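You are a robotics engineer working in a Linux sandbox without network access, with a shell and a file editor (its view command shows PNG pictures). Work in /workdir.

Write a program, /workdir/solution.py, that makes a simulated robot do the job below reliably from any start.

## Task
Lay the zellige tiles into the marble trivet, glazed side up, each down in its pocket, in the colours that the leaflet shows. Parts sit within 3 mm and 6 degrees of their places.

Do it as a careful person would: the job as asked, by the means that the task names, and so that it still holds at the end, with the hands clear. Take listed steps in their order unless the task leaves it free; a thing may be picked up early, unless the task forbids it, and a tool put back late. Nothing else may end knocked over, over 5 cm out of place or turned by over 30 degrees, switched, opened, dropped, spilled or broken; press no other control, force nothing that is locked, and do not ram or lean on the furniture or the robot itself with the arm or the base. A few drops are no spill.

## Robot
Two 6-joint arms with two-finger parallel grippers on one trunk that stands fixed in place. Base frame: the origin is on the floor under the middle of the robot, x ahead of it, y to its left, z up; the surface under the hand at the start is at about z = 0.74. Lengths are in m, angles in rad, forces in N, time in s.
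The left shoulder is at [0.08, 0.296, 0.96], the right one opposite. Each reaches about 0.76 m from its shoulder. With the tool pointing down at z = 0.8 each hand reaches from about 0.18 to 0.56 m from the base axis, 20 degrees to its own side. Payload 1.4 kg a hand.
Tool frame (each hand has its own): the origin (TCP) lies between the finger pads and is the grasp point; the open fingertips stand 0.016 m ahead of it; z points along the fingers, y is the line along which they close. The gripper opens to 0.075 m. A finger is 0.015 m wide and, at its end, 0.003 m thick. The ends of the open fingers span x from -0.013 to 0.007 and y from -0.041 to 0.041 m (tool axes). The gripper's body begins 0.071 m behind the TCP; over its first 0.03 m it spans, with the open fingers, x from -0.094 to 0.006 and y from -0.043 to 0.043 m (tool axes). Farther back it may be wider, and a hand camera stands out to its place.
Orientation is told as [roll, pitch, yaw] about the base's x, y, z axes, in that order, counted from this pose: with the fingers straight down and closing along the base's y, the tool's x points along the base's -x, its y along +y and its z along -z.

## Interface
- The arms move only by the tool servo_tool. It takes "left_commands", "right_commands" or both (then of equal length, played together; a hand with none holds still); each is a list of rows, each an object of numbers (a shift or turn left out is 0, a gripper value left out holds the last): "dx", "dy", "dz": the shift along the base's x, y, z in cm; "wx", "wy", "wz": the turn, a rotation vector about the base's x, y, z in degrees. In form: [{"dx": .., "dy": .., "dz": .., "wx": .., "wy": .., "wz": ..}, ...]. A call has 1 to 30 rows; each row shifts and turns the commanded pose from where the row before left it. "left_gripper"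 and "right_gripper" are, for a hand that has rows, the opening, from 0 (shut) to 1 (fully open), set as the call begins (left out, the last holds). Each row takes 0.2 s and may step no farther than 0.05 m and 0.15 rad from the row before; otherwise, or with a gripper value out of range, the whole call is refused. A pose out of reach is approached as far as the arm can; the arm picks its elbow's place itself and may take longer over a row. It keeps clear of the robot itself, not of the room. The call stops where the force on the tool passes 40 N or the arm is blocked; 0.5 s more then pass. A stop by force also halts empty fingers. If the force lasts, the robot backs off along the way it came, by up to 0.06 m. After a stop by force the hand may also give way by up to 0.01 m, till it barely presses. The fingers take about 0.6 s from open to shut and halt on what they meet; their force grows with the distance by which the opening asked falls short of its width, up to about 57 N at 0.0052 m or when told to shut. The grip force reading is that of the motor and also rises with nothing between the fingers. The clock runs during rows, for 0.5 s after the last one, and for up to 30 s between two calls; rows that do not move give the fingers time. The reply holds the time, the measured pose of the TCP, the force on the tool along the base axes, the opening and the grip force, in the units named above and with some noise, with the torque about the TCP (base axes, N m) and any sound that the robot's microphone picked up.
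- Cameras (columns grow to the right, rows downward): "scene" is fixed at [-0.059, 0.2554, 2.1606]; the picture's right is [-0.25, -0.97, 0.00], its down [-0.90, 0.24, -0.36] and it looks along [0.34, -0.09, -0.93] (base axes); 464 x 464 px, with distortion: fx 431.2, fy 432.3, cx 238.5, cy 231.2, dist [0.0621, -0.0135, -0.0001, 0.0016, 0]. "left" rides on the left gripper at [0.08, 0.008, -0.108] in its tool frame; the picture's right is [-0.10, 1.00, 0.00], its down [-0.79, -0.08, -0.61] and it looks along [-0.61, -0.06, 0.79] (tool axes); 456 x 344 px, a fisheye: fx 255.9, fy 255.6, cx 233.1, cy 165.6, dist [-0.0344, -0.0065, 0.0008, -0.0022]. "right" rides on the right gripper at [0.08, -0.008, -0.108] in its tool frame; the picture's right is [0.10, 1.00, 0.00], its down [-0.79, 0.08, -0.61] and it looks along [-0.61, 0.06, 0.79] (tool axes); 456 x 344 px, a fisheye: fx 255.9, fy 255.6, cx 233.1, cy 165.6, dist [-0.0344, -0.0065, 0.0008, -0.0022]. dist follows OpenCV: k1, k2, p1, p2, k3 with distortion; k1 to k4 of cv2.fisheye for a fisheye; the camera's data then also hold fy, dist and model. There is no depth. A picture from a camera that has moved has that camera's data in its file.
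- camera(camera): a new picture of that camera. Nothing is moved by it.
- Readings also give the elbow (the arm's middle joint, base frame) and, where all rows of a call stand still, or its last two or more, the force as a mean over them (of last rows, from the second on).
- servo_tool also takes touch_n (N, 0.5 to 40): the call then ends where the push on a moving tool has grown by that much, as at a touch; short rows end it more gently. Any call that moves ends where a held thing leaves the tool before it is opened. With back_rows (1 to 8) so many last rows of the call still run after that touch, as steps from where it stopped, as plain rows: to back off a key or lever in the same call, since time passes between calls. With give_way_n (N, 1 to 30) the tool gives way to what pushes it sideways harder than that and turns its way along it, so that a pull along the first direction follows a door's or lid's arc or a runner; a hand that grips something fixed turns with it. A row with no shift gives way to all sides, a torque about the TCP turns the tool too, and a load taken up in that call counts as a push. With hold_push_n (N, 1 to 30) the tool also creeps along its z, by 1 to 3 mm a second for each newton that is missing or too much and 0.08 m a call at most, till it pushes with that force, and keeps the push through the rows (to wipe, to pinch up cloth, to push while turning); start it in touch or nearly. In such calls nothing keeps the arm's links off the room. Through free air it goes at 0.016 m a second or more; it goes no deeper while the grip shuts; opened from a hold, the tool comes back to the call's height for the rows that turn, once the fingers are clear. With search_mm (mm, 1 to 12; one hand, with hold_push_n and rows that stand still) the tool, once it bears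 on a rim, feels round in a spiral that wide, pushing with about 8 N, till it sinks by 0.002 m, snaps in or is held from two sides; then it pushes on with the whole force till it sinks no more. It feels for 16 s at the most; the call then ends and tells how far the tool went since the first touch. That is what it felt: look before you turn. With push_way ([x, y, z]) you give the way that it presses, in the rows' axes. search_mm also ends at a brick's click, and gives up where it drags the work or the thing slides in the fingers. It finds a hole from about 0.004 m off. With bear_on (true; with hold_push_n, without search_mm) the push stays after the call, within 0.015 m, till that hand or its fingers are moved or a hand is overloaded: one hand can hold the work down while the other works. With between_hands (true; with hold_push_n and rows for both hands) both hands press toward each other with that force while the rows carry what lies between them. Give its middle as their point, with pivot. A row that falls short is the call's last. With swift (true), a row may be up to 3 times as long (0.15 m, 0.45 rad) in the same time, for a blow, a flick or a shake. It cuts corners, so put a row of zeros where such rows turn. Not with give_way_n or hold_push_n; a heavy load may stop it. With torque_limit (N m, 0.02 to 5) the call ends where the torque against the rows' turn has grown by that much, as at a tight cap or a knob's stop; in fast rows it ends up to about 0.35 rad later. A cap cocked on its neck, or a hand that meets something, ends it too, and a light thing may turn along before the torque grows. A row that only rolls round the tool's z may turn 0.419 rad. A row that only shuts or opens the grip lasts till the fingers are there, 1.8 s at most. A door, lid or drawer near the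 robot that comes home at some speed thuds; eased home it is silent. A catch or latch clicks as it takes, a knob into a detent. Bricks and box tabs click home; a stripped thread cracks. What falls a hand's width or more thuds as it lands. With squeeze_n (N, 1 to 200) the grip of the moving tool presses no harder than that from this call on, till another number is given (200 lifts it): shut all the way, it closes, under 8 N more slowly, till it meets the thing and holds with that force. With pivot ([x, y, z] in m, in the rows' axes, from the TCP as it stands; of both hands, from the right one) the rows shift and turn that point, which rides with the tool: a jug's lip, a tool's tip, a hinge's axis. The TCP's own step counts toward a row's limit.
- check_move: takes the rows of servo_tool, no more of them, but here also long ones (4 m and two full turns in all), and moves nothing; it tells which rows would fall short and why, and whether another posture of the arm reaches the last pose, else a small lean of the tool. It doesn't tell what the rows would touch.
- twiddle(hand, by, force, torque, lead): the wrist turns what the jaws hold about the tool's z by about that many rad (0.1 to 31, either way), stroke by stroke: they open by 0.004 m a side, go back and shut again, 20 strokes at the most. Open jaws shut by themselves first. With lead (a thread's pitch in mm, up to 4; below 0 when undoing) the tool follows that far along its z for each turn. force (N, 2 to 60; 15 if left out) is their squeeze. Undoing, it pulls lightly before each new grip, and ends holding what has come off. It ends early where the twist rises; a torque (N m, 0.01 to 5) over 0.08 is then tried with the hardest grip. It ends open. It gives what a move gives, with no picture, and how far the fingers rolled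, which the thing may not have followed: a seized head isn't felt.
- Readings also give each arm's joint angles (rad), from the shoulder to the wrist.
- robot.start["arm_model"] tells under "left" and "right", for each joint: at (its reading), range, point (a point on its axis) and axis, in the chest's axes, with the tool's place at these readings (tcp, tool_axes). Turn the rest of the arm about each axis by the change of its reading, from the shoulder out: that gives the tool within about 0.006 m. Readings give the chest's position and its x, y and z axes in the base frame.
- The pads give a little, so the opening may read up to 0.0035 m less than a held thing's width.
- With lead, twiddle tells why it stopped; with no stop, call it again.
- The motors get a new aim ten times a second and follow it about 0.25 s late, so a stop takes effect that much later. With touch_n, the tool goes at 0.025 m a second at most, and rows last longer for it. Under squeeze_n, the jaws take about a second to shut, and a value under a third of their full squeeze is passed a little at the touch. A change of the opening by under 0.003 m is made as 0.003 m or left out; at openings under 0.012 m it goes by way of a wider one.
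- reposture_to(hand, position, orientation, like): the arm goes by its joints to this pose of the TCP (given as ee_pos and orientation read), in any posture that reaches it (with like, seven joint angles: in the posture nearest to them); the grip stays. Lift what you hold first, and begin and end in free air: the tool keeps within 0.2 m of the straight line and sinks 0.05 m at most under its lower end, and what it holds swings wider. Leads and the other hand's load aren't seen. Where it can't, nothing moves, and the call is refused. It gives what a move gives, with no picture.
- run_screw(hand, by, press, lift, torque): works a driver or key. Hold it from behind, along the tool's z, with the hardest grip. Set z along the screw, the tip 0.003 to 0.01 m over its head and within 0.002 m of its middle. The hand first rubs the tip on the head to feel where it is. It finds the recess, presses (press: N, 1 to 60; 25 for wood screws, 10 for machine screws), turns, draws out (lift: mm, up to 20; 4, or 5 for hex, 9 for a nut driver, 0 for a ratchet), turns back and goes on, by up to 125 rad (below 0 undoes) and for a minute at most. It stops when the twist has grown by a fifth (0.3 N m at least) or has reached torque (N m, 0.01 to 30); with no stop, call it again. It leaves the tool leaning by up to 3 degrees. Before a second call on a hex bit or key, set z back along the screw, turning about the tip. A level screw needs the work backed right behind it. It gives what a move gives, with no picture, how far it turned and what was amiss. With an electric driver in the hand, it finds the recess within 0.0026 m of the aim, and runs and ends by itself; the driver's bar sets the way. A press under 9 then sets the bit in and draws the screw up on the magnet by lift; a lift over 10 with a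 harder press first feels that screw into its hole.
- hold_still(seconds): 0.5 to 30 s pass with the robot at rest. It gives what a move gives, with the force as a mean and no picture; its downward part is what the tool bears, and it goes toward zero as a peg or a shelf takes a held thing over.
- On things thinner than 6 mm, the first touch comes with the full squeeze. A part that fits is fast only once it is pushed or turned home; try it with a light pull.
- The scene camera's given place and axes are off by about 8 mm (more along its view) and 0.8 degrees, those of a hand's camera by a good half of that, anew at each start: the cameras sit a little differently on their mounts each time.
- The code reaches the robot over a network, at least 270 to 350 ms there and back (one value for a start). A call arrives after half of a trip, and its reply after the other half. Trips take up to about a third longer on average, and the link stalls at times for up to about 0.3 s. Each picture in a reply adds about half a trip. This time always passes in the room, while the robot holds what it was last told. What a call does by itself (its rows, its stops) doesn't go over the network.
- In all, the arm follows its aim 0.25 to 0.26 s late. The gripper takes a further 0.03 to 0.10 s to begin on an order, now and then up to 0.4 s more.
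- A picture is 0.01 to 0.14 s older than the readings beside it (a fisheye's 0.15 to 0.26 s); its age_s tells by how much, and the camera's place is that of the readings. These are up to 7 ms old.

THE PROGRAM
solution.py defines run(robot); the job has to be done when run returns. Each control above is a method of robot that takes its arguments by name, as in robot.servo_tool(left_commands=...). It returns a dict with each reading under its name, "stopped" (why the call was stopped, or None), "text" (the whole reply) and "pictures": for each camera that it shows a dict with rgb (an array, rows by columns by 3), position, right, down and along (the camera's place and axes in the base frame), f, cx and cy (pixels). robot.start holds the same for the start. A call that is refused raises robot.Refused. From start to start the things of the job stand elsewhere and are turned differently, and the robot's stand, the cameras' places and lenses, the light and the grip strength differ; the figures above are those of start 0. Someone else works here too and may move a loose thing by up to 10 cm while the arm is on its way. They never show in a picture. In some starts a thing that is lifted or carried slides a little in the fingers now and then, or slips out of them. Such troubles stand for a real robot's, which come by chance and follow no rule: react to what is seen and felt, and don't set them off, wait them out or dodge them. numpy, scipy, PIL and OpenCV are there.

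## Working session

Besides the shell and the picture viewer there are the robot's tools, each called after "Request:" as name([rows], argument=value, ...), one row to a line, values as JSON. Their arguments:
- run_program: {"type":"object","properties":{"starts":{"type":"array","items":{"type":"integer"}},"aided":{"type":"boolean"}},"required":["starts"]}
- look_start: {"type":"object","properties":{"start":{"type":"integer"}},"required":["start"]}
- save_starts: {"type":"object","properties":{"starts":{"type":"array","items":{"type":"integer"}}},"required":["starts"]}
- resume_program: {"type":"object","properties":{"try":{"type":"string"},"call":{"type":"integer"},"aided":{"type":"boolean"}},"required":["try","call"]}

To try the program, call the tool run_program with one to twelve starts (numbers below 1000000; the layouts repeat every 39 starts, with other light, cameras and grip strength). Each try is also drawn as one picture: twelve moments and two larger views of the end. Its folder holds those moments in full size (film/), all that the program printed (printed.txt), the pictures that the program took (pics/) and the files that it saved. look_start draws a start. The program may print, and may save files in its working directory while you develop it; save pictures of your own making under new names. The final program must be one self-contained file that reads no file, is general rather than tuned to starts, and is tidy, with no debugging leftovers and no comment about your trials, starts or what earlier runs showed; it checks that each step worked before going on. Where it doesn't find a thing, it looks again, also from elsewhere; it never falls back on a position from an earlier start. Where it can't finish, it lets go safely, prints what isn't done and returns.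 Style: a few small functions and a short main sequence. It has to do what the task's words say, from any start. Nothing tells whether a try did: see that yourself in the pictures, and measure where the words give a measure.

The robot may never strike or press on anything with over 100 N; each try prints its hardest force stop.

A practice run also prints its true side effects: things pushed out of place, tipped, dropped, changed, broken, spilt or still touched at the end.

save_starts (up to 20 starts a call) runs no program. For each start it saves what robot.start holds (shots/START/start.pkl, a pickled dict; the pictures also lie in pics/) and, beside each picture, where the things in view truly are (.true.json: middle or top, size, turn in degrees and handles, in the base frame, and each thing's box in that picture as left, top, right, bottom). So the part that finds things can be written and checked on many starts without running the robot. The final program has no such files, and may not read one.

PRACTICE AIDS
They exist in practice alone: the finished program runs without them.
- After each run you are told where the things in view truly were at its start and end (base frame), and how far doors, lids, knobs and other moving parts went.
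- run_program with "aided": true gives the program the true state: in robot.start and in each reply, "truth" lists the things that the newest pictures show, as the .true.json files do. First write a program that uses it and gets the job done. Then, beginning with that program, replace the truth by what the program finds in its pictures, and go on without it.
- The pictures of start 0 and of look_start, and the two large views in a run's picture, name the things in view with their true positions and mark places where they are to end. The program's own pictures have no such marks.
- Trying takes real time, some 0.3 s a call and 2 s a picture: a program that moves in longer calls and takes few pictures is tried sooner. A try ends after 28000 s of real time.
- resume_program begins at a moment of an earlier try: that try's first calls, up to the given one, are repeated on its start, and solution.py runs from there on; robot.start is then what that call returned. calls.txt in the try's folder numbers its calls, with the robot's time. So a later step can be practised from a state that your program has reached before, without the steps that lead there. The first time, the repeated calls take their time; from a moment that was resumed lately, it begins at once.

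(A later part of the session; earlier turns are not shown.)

```bash
cd /workdir && cat src/c_find.py src/d_arm.py
```

```text
# ---------------------------------------------------------------- finding tiles

WORKTOP = (0.16, 0.78, -0.74, 0.76)
# For each glaze and the bare clay, the mix of log red, green and blue that is lower on it than around it.
CONTRAST = {"red": (-1, 1, 0), "blue": (1, 0, -1), "green": (1, -1, 0), "yellow": (0, -1, 1), "black": (1, 0, 0),
            "bare": (-1, 1, 0)}
KINDS = [(shape, colour) for shape, colour, _, _ in LEAFLET] + [("overturned " + shape, "bare") for shape in SHAPES]
TILE_LINES = {shape: [polygon_edges(lifted(grown(outline, -inset), -depth), 3 * MM) for inset, depth in PROFILE]
              for shape, outline in OUTLINE.items()}
TILTS = [tilt * DEG * np.array([0, 0, 0, np.cos(way), np.sin(way), 0]) for tilt, count in ((11, 6), (22, 12), (33, 16))
         for way in np.arange(count) * 2 * np.pi / count]


def lines_in_sight(view, shape, T, foot=True):
    """Those of a tile's edges that the camera sees."""
    if shape not in SHAPES:
        return moved_edges(lines_in_sight(view, shape.removeprefix("overturned "), T @ OVER), OVER)
    top, glaze, waist, bottom = TILE_LINES[shape]
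    eye = apply(inv(T), view.camera[:3, 3])

    def facing(edges, slope=0.0):
        rays = eye - edges[:, 0]
        share = (rays * (edges[:, 2] - (0, 0, slope))).sum(1) / np.linalg.norm(rays, axis=1)
        if "star" not in shape or eye[2] < 30 * MM:
            return share
        x, y, _ = (edges[:, 0] - 0.6 * rays * edges[:, 0, 2:] / rays[:, 2:]).T
        behind = np.hypot(x, y) * np.cos(abs(wrap(np.arctan2(y, x), np.pi / 4)) - np.pi / 4) < 0.73 * OUTLINE[shape][0, 0]
        return np.where(behind, 0, share)

    side, slope, below = facing(waist), facing(waist, 0.7), eye[2] < -THICK
    return np.concatenate([top[(eye[2] > 0) | (facing(top) > 0)], glaze[facing(glaze) > 0.12],
                           waist[foot & ((side > 0.4) & (slope < 0) | below & (side < 0) & (slope > 0))],
                           bottom[foot & (below | (facing(bottom, 0.7) > 0))]])


def line_match(view, shape, T, foot=True, grain=None, shifts=np.zeros((1, 2))):
    """The length of a tile's edges in the picture, and how much of it the picture bears out at each of some shifts."""
    edges = lines_in_sight(view, shape, T, foot)
    uv, ahead = view.pixels(apply(T, np.array([edges[:, 0], edges[:, 0] + 3 * MM * edges[:, 1]])))
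    way = (ahead - uv) @ (1, 1j) * view.shows(uv) + 1e-9
    seen, wanted = sample(view.grain if grain is None else grain, uv + shifts[:, None]), way**2 / abs(way)
    return abs(way).sum(), seen[..., 0] @ wanted.real + seen[..., 1] @ wanted.imag


def match_tile(view, shape, T, reach, foot=True):
    """As match_edges, for changes of colour of any kind."""
    edges = lines_in_sight(view, shape, T, foot)
    uv, normal = edges_in_picture(view, edges, T)
    along = 1.5 * normal[:, None, ::-1] * (1, -1)
    logs = logs_of(sum(sample(view.rgb, across(uv, normal, reach) + k * along) for k in (-1, 0, 1)) / 3)
    offset, change = peak(np.linalg.norm(logs[:, 2:] - logs[:, :-2], axis=2), reach)
    visible = view.shows(uv + 2 * normal) & view.shows(uv - 2 * normal)
    found = visible & (change > 0.03)
    return view, edges[found, 0], (uv + normal * offset[:, None])[found], normal[found], visible.sum()


def search_tile(view, shape, guesses, reach, prior, foot=True, tries=3):
    """Shifts each guess by up to reach pixels to where it fits best, and refines the best ones, held by prior(guess).

    Returns the best pose, how much speaks for it, and how clearly its edges show (0 to 1)."""
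    shifts, grain = np.mgrid[-reach:reach + 1:2, -reach:reach + 1:2].reshape(2, -1).T, cv2.GaussianBlur(view.grain, (0, 0), 1.2)
    starts, fits = [], []
    for T in guesses:
        length, shown = line_match(view, shape, T, foot, grain, shifts)
        uv = view.pixels(T[:3, 3] + [(0, 0, 0), (MM, 0, 0), (0, MM, 0)])
        starts.append((shown.max() - 0.3 * length, shifted(T, *MM * np.linalg.solve((uv[1:] - uv[0]).T, shifts[shown.argmax()]))))
    for _, T in sorted(starts, key=first, reverse=True)[:tries]:
        T, _ = fit_edges(lambda T, reach: [match_tile(view, shape, T, reach, foot)], T, (4, 3, 2, 1.5), prior(T))
        length, (shown,) = line_match(view, shape, T, foot)
        fits.append((T, shown - 0.3 * length, shown / length))
    return best_fit(fits)


def best_fit(fits):
    return max(fits, key=lambda fit: fit[1])


def first(row):
    return row[0]


def turned(T, by):
    return [T @ level((0, 0, 0), turn) for turn in (0, -by, by)]


def lying_fit(view, tile):
    """As search_tile, for a tile that lies level or leans on something."""
    guesses, ray = turned(level(tile.pose[:3, 3], yaw_of(tile.pose)), 10 * DEG), (view.camera - tile.pose)[:3, 3]
    flat = search_tile(view, tile.shape, guesses, 26, lambda T: upright(T, 4 * MM))
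    guesses = [stepped(T, tilt) for T in guesses for tilt in TILTS]
    tilted = search_tile(view, tile.shape, [T for T in guesses if T[:3, 2] @ ray > 0.25 * np.linalg.norm(ray)], 26,
                         lambda T: near_to(T, 4 * MM, 10 * DEG), tries=5)
    return tilted if tilted[1] > 1.04 * flat[1] and 6.5 * DEG < tilt_of(tilted[0]) < 45 * DEG else flat


def standing_fit(view, tile):
    """As search_tile, for a tile that stands on one of its sides."""
    hull = cv2.convexHull(np.float32(OUTLINE[tile.shape]))[:, 0]
    sides = {round(np.arctan2(y, x) / DEG) % round(SYMMETRY[tile.shape] / DEG) for x, y in np.roll(hull, -1, 0) - hull}
    guesses = [level(tile.pose[:3, 3], heading) @ pose(turn=(np.pi / 2, 0, 0)) @ level((0, 0, THICK / 2), -side * DEG)
               for side in sides for heading in np.arange(0, 360, 12) * DEG]
    T, support, clear = search_tile(view, tile.shape, guesses, 26, lambda T: upright(T, 2 * MM), tries=5)

    def unglazed(T):
        points, _, outward = np.moveaxis(TILE_LINES[tile.shape][0], 1, 0)
        band = points[(apply(inv(T), view.camera[:3, 3]) * outward).sum(1) > 30 * MM] - (0, 0, 3 * MM)
        return np.mean(logs_of(sample(view.rgb, view.pixels(apply(T, band)))) @ CONTRAST[tile.colour])

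    return min(T, T @ OVER, key=unglazed), support, clear


def close_fit(view, tile):
    """The pose of a tile from one slanting view, and how clearly it shows."""
    lying, standing = lying_fit(view, tile), standing_fit(view, tile)
    return (standing if standing[1] > 1.3 * lying[1] and standing[2] > 0.6 else lying)[::2]


def quality(view, points):
    """How much a view tells about level things at these points: most when they are near and right below."""
    rays = view.camera[:3, 3] - points
    length = np.linalg.norm(rays, axis=-1)
    return np.maximum(rays[..., 2] / length - 0.5, 0) / length**2


def best_views(views, point, count=3):
    ring = point + lifted(OUTLINE["large star"])
    worth = [quality(view, point) * view.shows(view.pixels(ring)).mean() ** 3 for view in views]
    return [views[k] for k in np.argsort(worth)[::-1][:count] if worth[k] >= 0.1 * max(worth)]


def worktop_grid(cell):
    x, y = np.meshgrid(np.arange(*WORKTOP[:2], cell), np.arange(*WORKTOP[2:], cell), indexing="ij")
    return np.stack([x, y, np.full_like(x, TRIVET_Z)], -1)


def glaze_spots(views, trivet, cell=2 * MM):
    """For each colour, the places that look like that glaze, the likeliest first."""
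    grid, total, maps = worktop_grid(cell), 1e-3, dict.fromkeys(CONTRAST, 0)
    grid[outside(trivet, grid) < 0, 2] += 15 * MM
    for view in views:
        logs, shown = view.from_above(logs_of(view.rgb), grid)
        r, g, b = np.moveaxis(logs, -1, 0)
        around = cv2.morphologyEx(np.where(shown, r, -3), cv2.MORPH_CLOSE, np.ones((25, 25)))
        margins = {"red": np.minimum(r - g - 0.5, b - g + 0.45), "blue": np.minimum(b - r - 0.25, b - g),
                   "green": np.minimum(g - r - 0.22, g - b), "yellow": np.minimum(g - b - 0.55, g - r + 0.5),
                   "black": np.minimum(around - r - 0.55, 0.3 - np.ptp(logs, axis=2)),
                   "bare": 2 * np.minimum(0.1 - abs(r - g - 0.32), 0.14 - abs(g - b - 0.26))}
        weight = shown * quality(view, grid)
        total = total + weight
        for colour, margin in margins.items():
            maps[colour] = maps[colour] + weight * np.clip(0.5 + margin / 0.2, 0, 1)
    spots = {}
    for colour, summed in maps.items():
        seen = cv2.GaussianBlur(summed / total, (0, 0), 8 * MM / cell)
        peaks = (seen > 0.2) & (seen == cv2.dilate(seen, np.ones((17, 17))))
        spots[colour] = grid[peaks][np.argsort(-seen[peaks])]
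    return spots


def stands_out(view, tile):
    """How much more the tile's place looks like its glaze than a ring around it does."""
    points, _, outward = np.moveaxis(TILE_LINES[tile.shape][0], 1, 0)
    inside, ring = (view.pixels(apply(tile.pose, p)) for p in (np.r_[0.8 * points, 0.45 * points], points + 10 * MM * outward))
    if view.shows(inside).mean() < 0.7 or view.shows(ring).mean() < 0.5:
        return 0
    inside, ring = (logs_of(sample(view.rgb, uv))[view.shows(uv)] @ CONTRAST[tile.colour] for uv in (inside, ring))
    return np.median(ring) - np.percentile(inside, 75)


def identify(views, colour, spot):
    """The tile of that colour that fits best at a spot if it lies level, and how sure that is."""
    finds = [(None, 0)]
    for view in views:
        fits = [(shape, *search_tile(view, shape, [level(spot, yaw) for yaw in np.arange(0, SYMMETRY[shape], 15 * DEG)], 10,
                                     lambda T: upright(T, MM), tries=2)) for shape, glaze in KINDS if glaze == colour]
        shape, T, _, clear = max(fits, key=lambda fit: fit[2])
        tile = Tile(shape, colour, T)
        finds.append((tile, max(clear, 0) * stands_out(view, tile)))
    return best_fit(finds)


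# ---------------------------------------------------------------- finding the trivet

POCKET_EDGES = [polygon_edges(pocket.outline, 4 * MM) for pocket in all_pockets()]
RIM_EDGES = polygon_edges(lifted(RIM), 8 * MM) * np.array([1, 1, -1])[:, None]


def fit_trivet(views, T, pockets, reaches, prior=lambda T: []):
    """The trivet's pose from its rim, its empty pockets and the tiles that lie in it."""
    rims = np.concatenate([RIM_EDGES] + [edges for edges, pocket in zip(POCKET_EDGES, pockets) if not pocket.filled])

    def laid(view, pocket, T, reach):
        _, points, goal, normal, shown = match_tile(view, pocket.shape, T @ pocket.seat, reach, foot=False)
        return view, apply(pocket.seat, points[::2]), goal[::2], normal[::2], shown / 2

    def match(T, reach):
        return [match_edges(view, rims, T, reach) for view in views] + [
            laid(view, pocket, T, reach) for view in views for pocket in pockets if pocket.filled]

    return fit_edges(match, T, reaches, prior)


def search_trivet(view, T, pockets):
    """The trivet's pose in one view, within some millimetres of T; and how well it fits."""
    lines = [moved_edges(TILE_LINES[p.shape][0], p.seat) if p.filled else edges for edges, p in zip(POCKET_EDGES, pockets)]
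    points, along, _ = np.moveaxis(np.concatenate([RIM_EDGES] + lines), 1, 0)
    uv, ahead = view.pixels(apply(T, np.array([points, points + MM * along])))
    way = ((ahead - uv) @ (1, 1j))[view.shows(uv)]
    shifts = np.mgrid[-7:7.1, -7:7.1, -4.5:4.6:1.5].reshape(3, -1).T * MM
    grain = cv2.GaussianBlur(view.grain, (0, 0), 1.5) * view.free[..., None]
    seen = sample(grain, view.pixels(apply(T, points[view.shows(uv)]) + shifts[:, None])) @ (1, 1j)
    guess = shifted(T, *shifts[(seen @ (abs(way) / way) ** 2).real.argmax()])
    return fit_trivet([view], guess, pockets, (5, 3.5, 2.5, 2), near_to(guess, 0.5 * MM, 0.05 * DEG))


def trivet_guesses(view, cell=2.5 * MM):
    """Poses at which the pattern of pockets, darker than the marble, matches the picture best."""
    grid = worktop_grid(cell)
    grey, shown = view.from_above(np.log(view.grey + 10), grid)
    shown = shown.astype(np.float32)
    mean = cv2.GaussianBlur(grey * shown, (0, 0), 6) / (cv2.GaussianBlur(shown, (0, 0), 6) + 1e-6)
    dark, half, found = np.clip(mean - grey, -0.2, 0.2) * shown, 72, []
    for yaw in np.arange(0, 45, 3) * DEG:
        pattern = np.zeros((2 * half + 1, 2 * half + 1), np.float32)
        for pocket in all_pockets()[:17]:
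            corners = apply(level((0, 0, 0), yaw), pocket.outline)[:, 1::-1] / cell + half
            cv2.fillPoly(pattern, [np.round(16 * corners).astype(np.int32)], 1, shift=4)
        score = cv2.filter2D(dark, -1, pattern - cv2.GaussianBlur(pattern, (0, 0), 6), borderType=cv2.BORDER_CONSTANT)
        found.append((level(grid.reshape(-1, 3)[score.argmax()], yaw), score.max()))
    return [best_fit(found)[0] @ level((0, 0, 0), k * np.pi / 4) for k in range(4)]


def find_trivet(view, pockets):
    """The trivet's pose and how well it fits, with no guess given."""
    return best_fit(fit_trivet([view], guess, pockets, (7, 5, 4, 3, 2, 1.5)) for guess in trivet_guesses(view))


def offset_in(view, pocket, trivet):
    """How far from its seat a pocket's tile shows in a view (of no matter how far away); infinite if it does not."""
    seat = trivet @ pocket.seat
    T, _, clear = search_tile(view, pocket.shape, [seat], 8, lambda T: upright(T, 0.05 * MM), foot=False)
    return apart(T, seat) + 0.02 * abs(wrap(yaw_of(T) - yaw_of(seat))) if clear > 0.35 else np.inf


def is_laid(view, pocket, trivet):
    return offset_in(view, pocket, trivet) < 3.5 * MM and stands_out(view, Tile(*pocket.kind, trivet @ pocket.seat)) > 0.2


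# ---------------------------------------------------------------- moving the arms

FULL_OPENING = 75 * MM
LOWEST = np.array([-2.0, -1.5, 0.55, -1.4, -1.47, -1.9])
HIGHEST = np.array([2.0, 2.0, 2.95, 1.4, 1.47, 1.9])
OVERRUN = np.array([0.04, 0.04, 0.15, 0.11, 0.04, 0.12])  # how far a correction may take the joints beyond these
TIP = np.array([0, 0, 16 * MM])
TRAVEL_Z = 0.805  # of the fingertips
CAMERA_BOX = np.array(list(itertools.product((0.06, 0.1), (-0.03, 0.03), (-0.125, -0.1))))
BODY_BOX = np.array(list(itertools.product((-0.094, 0.006), (-0.055, 0.055), (-0.15, -0.071))))
KNUCKLES = np.array(list(itertools.product([0.007], (-0.05, 0.05), (-0.09, -0.045))))


class Trouble(Exception):
    """A step did not go as it should."""


def as_row(step):
    return dict(zip(("dx", "dy", "dz", "wx", "wy", "wz"), np.r_[step[:3] * 100, step[3:] / DEG].tolist()))


def lowest(tool):
    """The height of the lowest point of the hand, or of a tile in it."""
    return apply(tool, np.r_[CAMERA_BOX, BODY_BOX, TIP + lifted(OUTLINE["petal"], 8 * MM)])[:, 2].min()


def footing(side, errors):
    """The shift and tilt of an arm's foot."""
    foot = np.array([0.06, 0.3 * side, 0.96])
    return pose(foot + errors[6:9], (*errors[9:11], 0)) @ pose(-foot)


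def true_tool(side, reading, errors):
    """The tool's true pose, given the offsets of the six joints and of the arm's foot."""
    return footing(side, errors) @ tool_for(side, joints_for(side, reading)[0] + errors[:6])


class Arm:
    """One arm. Its poses are true ones; only what is read from and told to the robot is in the motors' terms."""

    def __init__(self, robot, name):
        self.robot, self.name, self.side = robot, name, 1 if name == "left" else -1
        self.errors = np.r_[np.zeros(9), 0.2 * DEG * self.side, -0.85 * DEG]
        self.mount, self.white = nominal_mount(self.side), np.full(3, 255.0)
        self.give = 0.7 * MM  # how much higher than read the fingers are when they bear on something
        self.parked = tool_pose((0.28, 0.38 * self.side, 0.94))
        self.read(robot.start)
        self.told, self.mishaps = self.reading.copy(), []

    def call(self, control, **arguments):
        try:
            return getattr(self.robot, control)(**arguments)
        except self.robot.Refused as refusal:
            raise Trouble(f"{control} was refused: {refusal}") from refusal

    def read(self, reply):
        turn = Rotation.from_euler("xyz", reply[self.name + "_orientation"]).as_matrix()
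        self.reading = pose(reply[self.name + "_ee_pos"], turn) @ DOWN
        self.opening = reply[self.name + "_width"]
        self.reply = reply

    @property
    def tool(self):
        return true_tool(self.side, self.reading, self.errors)

    @property
    def aim(self):
        return true_tool(self.side, self.told, self.errors)

    def joints(self, T):
        angles, spare = joints_for(self.side, inv(footing(self.side, self.errors)) @ T)
        return angles - self.errors[:6], spare

    def reaches(self, T):
        """Whether the joints allow a pose, with the hand clear of the robot's own body."""
        angles, spare = self.joints(T)
        if spare <= 0 or (angles < LOWEST).any() or (angles > HIGHEST).any():
            return False
        told = tool_for(self.side, angles)
        camera = apply(told, CAMERA_BOX)
        clears_foot = np.hypot(*(camera.mean(0)[:2] - (0.06, 0.3 * self.side))) > 0.085
        clears_shelf = (camera[:, 0].min() > 0.177 or camera[:, 2].min() > 0.86) and apply(told, KNUCKLES)[:, 0].min() > 0.168
        return clears_foot and clears_shelf

    def heading_to(self, point):
        return np.arctan2(point[1] - 0.3 * self.side, point[0] - 0.06)

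    def shyness(self, T):
        """About how often something has gone wrong in a pose like this."""
        return sum(np.exp(-np.sum((step_to(P, T) / np.repeat([0.05, 0.4], 3)) ** 2)) for P in self.mishaps)

    def in_motor_terms(self, T):
        return tool_for(self.side, np.clip(self.joints(T)[0], LOWEST - OVERRUN, HIGHEST + OVERRUN))

    def reset(self, T):
        """Goes to a pose whatever the arm was told before."""
        self.told = self.in_motor_terms(T)
        angles = Rotation.from_matrix((self.told @ DOWN)[:3, :3]).as_euler("xyz")
        self.read(self.call("reposture_to", hand=self.name, position=self.told[:3, 3].tolist(), orientation=angles.tolist()))

    def line(self, T, pace=30 * MM):
        aim = self.aim
        step = step_to(aim, T)
        count = int(max(np.linalg.norm(step[:3]) / pace, np.linalg.norm(step[3:]) / 0.12)) + 1
        return [stepped(aim, step * (k + 1) / count) for k in range(count)]

    def arc(self, T):
        """A way on which the joints turn evenly, but which neither sags nor swings out to the back."""
        aim = self.aim
        start, end = joints_for(self.side, aim)[0], joints_for(self.side, T)[0]
        count = int(max(abs(end - start).sum() / 0.13, 1.3 * len(self.line(T))))
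        path = []
        for s in np.arange(1, count + 1) / count:
            P = tool_for(self.side, (1 - s) * start + s * end)
            back = (1 - s) * aim[0, 3] + s * T[0, 3] - min(0.05, apart(aim, T) / 4) * np.sin(np.pi * s)
            low = (1 - s) * lowest(aim) + s * lowest(T)
            path.append(shifted(P, x=min(0, max(back, 0.42) - P[0, 3]), z=max(0, low - lowest(P))))
        return path

    def follow(self, path, rest=0, **options):
        for k in range(0, max(len(path), 1), 24):
            play({self: path[k:k + 24]}, rest * (k + 24 >= len(path)), **options)

    def aim_for(self, T):
        """The aim that makes up for how far the tool stands off its present one."""
        return stepped(self.aim, step_to(self.tool, T))

    def steer(self, T, rest=1, **options):
        self.follow(self.line(self.aim_for(T), 6 * MM), rest, **options)

    def approach(self, T):
        """Bobs up and comes down to a pose: on a like way the joints' friction acts alike."""
        aim = self.aim_for(T)
        self.follow(self.line(shifted(aim, z=10 * MM)) + [shifted(aim, z=z * MM) for z in (16, 16, 12, 8, 4, 0)], rest=1)

    def push_down(self, rows=10, force=6):
        """Sinks till the tool bears on something."""
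        self.follow([], rest=rows, hold_push_n=force, push_way=[0, 0, -1])
        self.told[2, 3] = self.reading[2, 3] - force * 0.6 * MM

    def rise(self, height=TRAVEL_Z, **options):
        """Goes straight up till the fingertips are at that height."""
        aim = self.aim
        self.follow(self.line(shifted(aim, z=max(0, height - apply(aim, TIP)[2])), 15 * MM), **options)

    def travel(self, T, rest=4, **options):
        """Goes to a pose over the top of whatever lies on the table."""
        if apply(self.tool, TIP)[2] < TRAVEL_Z - 8 * MM:
            self.rise()
        above = shifted(T, z=max(0, TRAVEL_Z - apply(T, TIP)[2]))
        self.follow(self.arc(above) + [shifted(T, z=(above - T)[2, 3] * s) for s in (0.5, 0)], rest, **options)
        if np.linalg.norm(step_to(self.tool, T)[:3]) > 20 * MM:
            raise Trouble(f"the {self.name} hand did not get where it was sent")

    def park(self):
        if apart(self.aim, self.parked) > 0.02:
            self.travel(self.parked, rest=0)

    def look(self):
        view = View(self.call("camera", camera=self.name)["pictures"][self.name], self.white)
        view.camera, view.reading, view.opening = self.tool @ self.mount, self.reading, self.opening
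        hide_hand(view, self.tool, self.opening)
        return view


def play(paths, rest=0, opening=None, **options):
    """Runs paths of equal length, one for each arm, and lets the arms settle for some rows."""
    ways = {arm: [arm.told] + [arm.in_motor_terms(T) for T in path] for arm, path in paths.items()}
    for arm, way in ways.items():
        options[arm.name + "_commands"] = [as_row(step_to(a, b)) for a, b in zip(way, way[1:])] + [{"dx": 0.0}] * rest
        if opening is not None:
            options[arm.name + "_gripper"] = float(np.clip(opening / FULL_OPENING, 0, 1))
    reply = arm.call("servo_tool", **options)
    stopped = reply["stopped"] or next((line for line in reply["text"].splitlines() if "out of reach" in line), None)
    for arm, way in ways.items():
        arm.read(reply)
        arm.told = arm.reading.copy() if stopped else way[-1]
    if stopped:
        raise Trouble(stopped)


# ---------------------------------------------------------------- calibrating on the trivet

def viewpoints(arm, spot, count):
    """Reachable poses, as unlike each other as can be, from which the camera sees a spot."""
    ahead = arm.heading_to(spot)
    poses = [level((*spot[:2], z), ahead + turn * DEG) @ pose((-back, 0, 0)) @ tool_pose((0, 0, 0), aside * DEG, lean * DEG)
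             for z in (0.85, 0.9) for back in (0.03, 0.08, 0.14, 0.2) for turn in (0, -35, 35, -70, 70)
             for aside in (0, -25, 25) for lean in (0, 15, 30)]
    seen = [apply(inv(T @ arm.mount), spot) for T in poses]
    poses = [T for T, (x, y, z) in zip(poses, seen) if -0.5 < y / z < 0 and abs(x / z) < 0.45
             and arm.reaches(T) and abs(arm.joints(T)[0][5]) < 1.7 and arm.shyness(T) < 0.5]
    if len(poses) < count:
        raise Trouble(f"the {arm.name} hand cannot get a view of the trivet")
    angles, chosen = np.array([arm.joints(T)[0] for T in poses]), [0]
    while len(chosen) < count:
        chosen.append(np.linalg.norm(angles[:, None] - angles[chosen], axis=2).min(1).argmax())
    return [poses[k] for k in sorted(chosen, key=lambda k: angles[k, 5])]


def calibrate(sightings, trivet):
    """Sets the arms' errors so that all sightings (reading, trivet's pose from the tool) agree; returns its pose."""
    usual = np.array([np.r_[arm.errors, 0, 0] for arm in sightings])
    spread = np.array([2 * DEG] * 6 + [6 * MM, 6 * MM, 3 * MM] + [0.3 * DEG] * 2 + [0.4 * DEG] * 2)

    def unpack(p):
        return level((*p[:2], TRIVET_Z), p[2]), zip(sightings, usual + p[3:].reshape(usual.shape) * spread)

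    def misses(p):
        T, arms = unpack(p)
        found = [step_to(T, true_tool(arm.side, reading, e) @ pose(turn=(*e[11:], 0)) @ seen)
                 for arm, e in arms for reading, seen in sightings[arm]]
        return np.r_[np.ravel(np.divide(found, [MM] * 3 + [0.15 * DEG] * 3)), p[3:]]

    fit = least_squares(misses, np.r_[trivet[:2, 3], yaw_of(trivet), np.zeros(usual.size)], loss="soft_l1", f_scale=2)
    if np.percentile(abs(fit.fun), 95) > 4:
        raise Trouble("the views of the trivet do not agree")
    trivet, arms = unpack(fit.x)
    for arm, e in arms:
        arm.errors, arm.mount = e[:11], pose(turn=(*e[11:], 0)) @ arm.mount
    return trivet


def study_trivet(arm, trivet):
    """Looks at the trivet from several sides: finds the camera's mount and white, and returns the sightings."""
    views = []
    for T in viewpoints(arm, trivet[:3, 3], 6):
        arm.travel(T, rest=5, opening=45 * MM)
        views.append(arm.look())
    mounts = sorted((find_mount(view, arm.side, view.opening) for view in views), key=lambda fit: -fit[1])[:3]
    arm.mount = stepped(arm.mount, np.median([step_to(arm.mount, mount) for mount, _ in mounts], 0))
    sightings, whites = [], []
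    for view in views:
        T, share = find_trivet(view, all_pockets())
        T = T @ level((0, 0, 0), np.pi * round((yaw_of(trivet) - yaw_of(T)) / np.pi))
        if share > 0.65 and abs(wrap(yaw_of(trivet) - yaw_of(T))) < 15 * DEG:
            sightings.append((view.reading, arm.mount @ inv(view.camera) @ T))
            uv = view.pixels(apply(T, RIM_EDGES[:, 0] * 0.93))
            whites += list(sample(view.rgb, uv)[view.shows(uv)])
    if len(sightings) < 3:
        raise Trouble(f"the {arm.name} hand does not see the trivet well")
    arm.white = arm.white * np.median(whites, 0)
    return sightings
```

```bash
cd /workdir && cat src/e_plan.py; cat dev.py mk.sh ed.py
```

```text
# ---------------------------------------------------------------- choosing grips

# The ways to hold each shape: the hand's heading on the tile, the width between the fingers, and whether that is firm.
HOLDS = {"petal": [(0, 30 * MM, True), (50.2 * DEG, 43.5 * MM, False), (-50.2 * DEG, 43.5 * MM, False)],
         "diamond": [(32.2 * DEG, 28.8 * MM, True), (-32.2 * DEG, 28.8 * MM, True)],
         "large star": [(22.5 * DEG, 49.5 * MM, True)], "small star": [(22.5 * DEG, 37 * MM, True)]}
LEANS = np.array([0, 10, 20, 27, 31, 34, 38, 42, 46, -10, -20]) * DEG


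def tips_at(position, yaw, lean):
    """The tool pose that brings the lowest corners of the fingers down to a point."""
    return level(position, yaw) @ tool_pose(7 * MM * np.sin([lean, 0, abs(lean)]), 0, lean) @ pose(-TIP)


def can_work(arm, tool):
    """Whether the arm reaches a pose and the space above it, with its hand clear of what lies on the table."""
    return (tool[1, 3] * arm.side > -0.16 and apply(tool, np.r_[CAMERA_BOX, BODY_BOX])[:, 2].min() > 0.774
            and arm.reaches(tool) and arm.reaches(shifted(tool, z=0.05)))


def clears_leaflet(tool):
    """The leaflet stands right behind the rearmost tiles and leans back."""
    x, _, z = apply(tool, BODY_BOX).T
    return tool[0, 3] < 0.46 or (x - tool[0, 3] < 0.75 * (z - TABLE_Z) + 10 * MM).all()


def top_points(shape, T):
    rim = TILE_LINES[shape][0][:, 0]
    return apply(T, np.r_[rim, 0.6 * rim[::2]])


class Grip:
    """One way for one arm to hold a tile."""

    def __init__(self, arm, shape, heading, width, firm, lean):
        self.arm, self.width, self.firm, self.lean = arm, width, firm, lean
        self.bite = (8 if shape in SHAPES else 13) * MM  # how far the fingers reach down the tile's sides
        self.hold = tips_at((0, 0, -self.bite), heading, lean)  # the tool in the tile's frame
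        self.cost = 8 * (not firm) + (abs(lean - 8 * DEG) / (20 * DEG)) ** 3

    def room(self, T, obstacles):
        """The least gap between any of these points and the backs of the fingers, shut on a tile at T."""
        x, y, z = apply(inv(T @ self.hold), obstacles).T
        up = TIP[2] - z
        beside = (up > -2 * MM) & (x < 10 * MM) & (x > -9 * MM - 0.8 * up)
        return np.min(abs(y[beside]) - self.width / 2 - 2.6 * MM - 0.14 * up[beside], initial=1)

    def works(self, T, obstacles):
        return can_work(self.arm, T @ self.hold) and clears_leaflet(T @ self.hold) and self.room(T, obstacles) > 3 * MM

    def strain(self, T):
        """How near the arm comes to the ends of its reach and of its wrist's turns, and to its mishaps."""
        *_, elbow, _, bend, roll = self.arm.joints(T @ self.hold)[0]
        return 4 * max(0, 0.9 - elbow) + 0.3 * bend**2 + 0.1 * roll**2 + 2 * self.arm.shyness(T @ self.hold)


def options(grips, shape, T, obstacles):
    """For each grip that works on a tile at T: its strain there, and the tile's pose that goes with it."""
    found = {grip: [(grip.strain(P), P) for P in alike(shape, T) if grip.works(P, obstacles)] for grip in grips}
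    return {grip: min(rows, key=first) for grip, rows in found.items() if rows}


def cheapest(takes, puts):
    """Of the grips that work at both ends of a move, the best: cost, grip, and the tile's poses before and after."""
    moves = [(grip.cost + takes[grip][0] + puts[grip][0], grip, takes[grip][1], puts[grip][1]) for grip in takes if grip in puts]
    return min(moves, key=first, default=(99, None, None, None))


def slanting_view(arms, point):
    """An arm, and a pose from which its camera sees a point from close by at a slant."""
    views, slants = [], ((38, 55), (25, 55), (10, 40), (-5, 25), (42, 68))
    for arm, turn, aside, (lean, slant) in itertools.product(arms, np.arange(-90, 91, 30), (0, -0.05, 0.05), slants):
        tool = tips_at((0, aside, TRAVEL_Z), 0, lean * DEG)
        x, _, z = (tool @ arm.mount)[:3, 3]
        tool = shifted(tool, x=-x - (z - point[2]) * np.tan(slant * DEG))
        tool = level((*point[:2], 0), arm.heading_to(point) + turn * DEG) @ tool
        if can_work(arm, tool) and can_work(arm, shifted(tool, x=-14 * MM)):
            cost = abs(turn) / 30 + 40 * abs(aside) - lean / 30 + abs(slant - 54) / 6 + 4 * (slant > 60) - arm.side * point[1]
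            views.append((cost + 5 * arm.shyness(tool), arm, tool))
    if not views:
        raise Trouble("a tile lies out of reach")
    return min(views, key=first)[1:]


# ================= development hooks
import pickle, time, traceback, sys
np.set_printoptions(precision=1, suppress=True, linewidth=200)
U = np.array([1e3] * 3 + [1 / DEG] * 3)
LOG, VIEWS, STATE = [], [], {'calls': 0, 'troubles': 0, 'truth': None, 't': 0}
MAX_TROUBLES = 14
_out = open('trace.txt', 'w')
def say(*a): print(*a, file=_out, flush=True)
def wrapfn(owner, name, after=None, before=None):
    f = owner[name] if isinstance(owner, dict) else getattr(owner, name)
    def g(*a, **k):
        c = before(*a, **k) if before else None
        r = f(*a, **k)
        if after: after(r, c, *a, **k)
        return r
    owner.__setitem__(name, g) if isinstance(owner, dict) else setattr(owner, name, g)
def _look(v, c, arm):
    v.index = len(VIEWS); v.truth = STATE['truth']
    lens = dict(v.lens); lens['rgb'] = cv2.imencode('.png', np.asarray(v.lens['rgb']))[1]
    VIEWS.append(dict(lens=lens, camera=v.camera, tool=arm.tool, opening=arm.opening, white=arm.white, side=arm.side, reading=arm.reading,
                      truth=STATE['truth'], t=STATE['t'], call=STATE['calls'], who=sys._getframe(2).f_code.co_name))
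wrapfn(Arm, 'look', _look)
def P(T): return f"{T[:3,3]*1e3} y{yaw_of(T)/DEG:.0f} t{tilt_of(T)/DEG:.0f}"
def vs_truth(view, shape, T):
    c = apply(T, (0, 0, -.0085)); ts = [t for t in view.truth or [] if t['name'][:-5] in shape and np.linalg.norm(c - t['centre']) < .03]
    return f" err{(c - ts[0]['centre'])*1e3} tilt {tilt_of(T)/DEG:.0f}/{ts[0]['tilt']}" if ts else ''
def _fit(r, c, view, shape, guesses, *a, **k):
    who = sys._getframe(2).f_code.co_name; T = guesses[0]
    if who in ('locate', 'see') or who == 'offset_in' and sys._getframe(3).f_code.co_name == 'lay':
        LOG.append(dict(kind=who, view=view.index, shape=shape, guess=T, T=r[0], share=r[2]))
        say(f'    {who} v{view.index} {r[2]:.2f}', step_to(T, r[0]) * U, vs_truth(view, shape, r[0]))
wrapfn(globals(), 'search_tile', _fit)
def _tf(r, c, view, tile):
    LOG.append(dict(kind='study', view=view.index, shape=tile.shape, colour=tile.colour, guess=tile.pose, T=r[0], share=r[1]))
    say(f'  study v{view.index} {tile.colour} {tile.shape} {r[1]:.2f} {P(r[0])}', vs_truth(view, tile.shape, r[0]))
wrapfn(globals(), 'close_fit', _tf)
def _ft(r, c, views, T, pockets, *a, **k):
    if sys._getframe(2).f_code.co_name in ('search_trivet', 'locate_trivet'):
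        LOG.append(dict(kind='trivet', views=[v.index for v in views], guess=T, T=r[0], share=r[1], filled=[p.filled for p in pockets]))
        say(f'    trivet {r[1]:.2f}', step_to(T, r[0]) * U)
wrapfn(globals(), 'fit_trivet', _ft)
def _lu(arm, locate, tol):
    misses = []
    def loc(view):
        g = locate(view); misses.append(step_to(g, arm.tool)[[0, 1, 2, 5]] * U[[0, 1, 2, 5]]); return g
    try: return _line_up(arm, loc, tol)
    finally: say('   lined', len(misses), f'el{arm.joints(arm.tool)[0][2]:.2f}', *misses)
_line_up, line_up = line_up, _lu
def _ins(load, seat_in, attempt):
    seats = []
    def f(view): seats.append(seat_in(view)); STATE['pose'] = load.pose; return seats[-1]
    r = _insert(load, f, attempt); say('   insert', r, step_to(seats[-1], STATE['pose']) * U, 'sunk', STATE['sunk'], f'give {load.arm.give*1e3:.1f} raised {load.raised*1e3:.1f} bite {-apply(inv(load.held), TIP)[2]*1e3:.1f}', 'F', np.array(load.arm.reply[load.arm.name + '_contact_force']), f'w{load.arm.opening*1e3:.1f}')
    return r
_insert, Load.insert = Load.insert, _ins
wrapfn(Load, 'foot_is_hidden', lambda r, c, *a: STATE.__setitem__('sunk', r))
wrapfn(Job, 'pinch', lambda r, c, job, arm, goal: say(f'   pinch {arm.name} w{arm.opening*1e3:.1f} lean {tilt_of(arm.tool @ DOWN)/DEG:.0f}'))
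wrapfn(globals(), 'feel_top', lambda r, c, grip, tile: say('   felt', f'{(tile.pose[2, 3] - c) * 1e3:.1f}', 'F', grip.arm.reply[grip.arm.name + '_contact_force'][2]), lambda grip, tile: tile.pose[2, 3])
wrapfn(Job, 'take', lambda r, c, job, grip, tile, T: say(f'   width {grip.arm.opening*1e3:.1f} held', step_to(inv(grip.hold), job.load.held)[:3] * 1e3),
       lambda job, grip, tile, T: say(f"t={STATE['t']:.0f} call {STATE['calls']} {grip.arm.name} lean {grip.lean/DEG:.0f} w{grip.width*1e3:.0f} {tile.colour} {tile.shape} {P(T)}"))
wrapfn(Job, 'lay', None, lambda job, seat, pocket: say('    ->', pocket.name, P(seat)))
wrapfn(Job, 'set_down', None, lambda job, spot: say('    -> table', P(spot)))
def _sv(r, c, job):
    LOG.append(dict(kind='survey', views=list(range(c, len(VIEWS))), trivet=job.trivet, filled=[p.filled for p in job.pockets], tiles=[vars(t).copy() for t in job.tiles]))
    say('survey: loose', len(job.tiles), 'laid', 19 - len(job.empty()), 'trivet', P(job.trivet), 'call', STATE['calls'], f'v{c}')
    for t in job.tiles: say('      ', *t.kind[::-1], P(t.pose))
wrapfn(Job, 'survey', _sv, lambda job, *a, **k: len(VIEWS))
wrapfn(Job, 'slide_trivet', lambda r, c, job, goal, lift: say('slid', P(c), '->', P(job.trivet), 'goal', P(goal)), lambda job, goal, lift: job.trivet)
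wrapfn(Job, 'get_bearings', lambda r, c, job: say('bearings', P(job.trivet), [np.r_[a.errors[:6] / DEG, a.errors[6:9] * 1e3, a.errors[9:] / DEG] for a in job.arms]))
_T = Trouble.__init__
def _ti(self, *a):
    _T(self, *a); say('!! TROUBLE', *a, 'call', STATE['calls']); STATE['troubles'] += 1
    if STATE['troubles'] > MAX_TROUBLES: raise RuntimeError('too many troubles')
Trouble.__init__ = _ti
MOVES = []
_play = play
def play(paths, rest=0, opening=None, **options):
    try: _play(paths, rest, opening, **options)
    finally:
        f = sys._getframe(1); who = []
        while f and len(who) < 5: who.append(f.f_code.co_name); f = f.f_back
        for arm, path in paths.items():
            r = arm.reply
            MOVES.append(dict(call=STATE['calls'], side=arm.side, n=len(path), rest=rest, aim=arm.aim, tool=arm.tool, told=arm.told, reading=arm.reading, who=who, t=r['time'], goal=STATE.get('goal'),
                              force=r[arm.name + '_contact_force'], w=arm.opening, q=r[arm.name + '_joint angles'], text=r['text'], options=options))
wrapfn(Arm, 'steer', None, lambda arm, T, *a, **k: STATE.__setitem__('goal', T))
class Counted:
    def __init__(s, r): s._r = r; s.start = r.start; s.Refused = r.Refused
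    def __getattr__(s, n):
        f = getattr(s._r, n)
        def g(**k):
            STATE['calls'] += 1; r = f(**k)
            STATE['rows'] = len(k.get('left_commands', k.get('right_commands', [])))
            if n == 'camera': STATE['truth'] = r.get('truth')
            STATE['t'] = r.get('time', STATE['t'])
            return r
        return g
_run = run
def run(robot):
    try: _run(Counted(robot))
    except Exception: say(traceback.format_exc()); print(traceback.format_exc()[-200:])
    finally: pickle.dump((LOG, VIEWS), open('log.pkl', 'wb')); pickle.dump(MOVES, open('moves.pkl', 'wb'))
DROPS = [([0.3313, 0.2151, 0.987], (1, 6, 12, 17, 22))]
_carry = Load.carry_over
def _co(load, goal):
    STATE['carries'] = STATE.get('carries', 0) + 1
    if STATE['carries'] in STATE.get('drops', ()):
        arm = load.arm; arm.rise(); T = shifted(goal, z=45 * MM) @ inv(load.held); path = arm.arc(T)
        k = max(1, len(path) - 2 - STATE['carries'] % 4)
        arm.follow(path[:k]); say('   DROP at', P(load.pose)); arm.follow(path[k:] + path[-1:] * 2, opening=arm.opening + 12 * MM); arm.follow([], rest=4, opening=0)
        STATE['troubles'] -= 1
        raise Trouble('dropped on purpose')
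    _carry(load, goal)
Load.carry_over = _co
_run2 = run
def run(robot):
    STATE['drops'] = next((d for p, d in DROPS if np.linalg.norm(np.subtract(p, robot.start['left_ee_pos'])) < 1e-3), ())
    STATE['flips'] = next((d for p, d in FLIPS if np.linalg.norm(np.subtract(p, robot.start['left_ee_pos'])) < 1e-3), [])
    _run2(robot)
FLIPS = [([0.343, 0.1973, 0.9627], [('large star', 'red'), ('petal', 'blue'), ('diamond', 'black')]), ([0.2805, 0.4266, 0.9855], [('small star', 'red'), ('diamond', 'yellow'), ('petal', 'green')])]
_adv = Job.advance
def _advance(job, kind):
    if not STATE['flips']: return _adv(job, kind)
    kind = STATE['flips'].pop(); tile = min((t for t in job.tiles if t.kind == kind), key=lambda t: abs(t.pose[0, 3] - .45))
    job.study(tile); job.turn_over(tile)
    arm = min(job.arms, key=lambda a: a.tool[2, 3])
    job.tiles.append(Tile(tile.shape, 'bare', level((*arm.tool[:2, 3], .76), 0)))
    if not STATE['flips']: STATE['troubles'] -= 1; raise Trouble('flipped on purpose')
Job.advance = _advance
wrapfn(Job, 'turn_over', lambda r, c, job, tile: say('   turned over', tile.name, *[P(a.tool @ DOWN) for a in job.arms]))
cd /workdir; cat src/*.py dev.py > solution.py; python3 -c "import ast;ast.parse(open('solution.py').read())"; python3 -m pyflakes solution.py 2>/dev/null; true
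def sub(f,a,b,n=1):
    s=open(f).read(); assert s.count(a)==n,(f,a,s.count(a)); open(f,'w').write(s.replace(a,b))
def between(f,a,b,new):
    s=open(f).read(); i=s.index(a); k=s.index(b,i) if b else len(s); open(f,'w').write(s[:i]+new+s[k:])
A,B,C,D,E,F=[f'src/{x}.py' for x in 'a_geometry b_vision c_find d_arm e_plan f_job'.split()]
```

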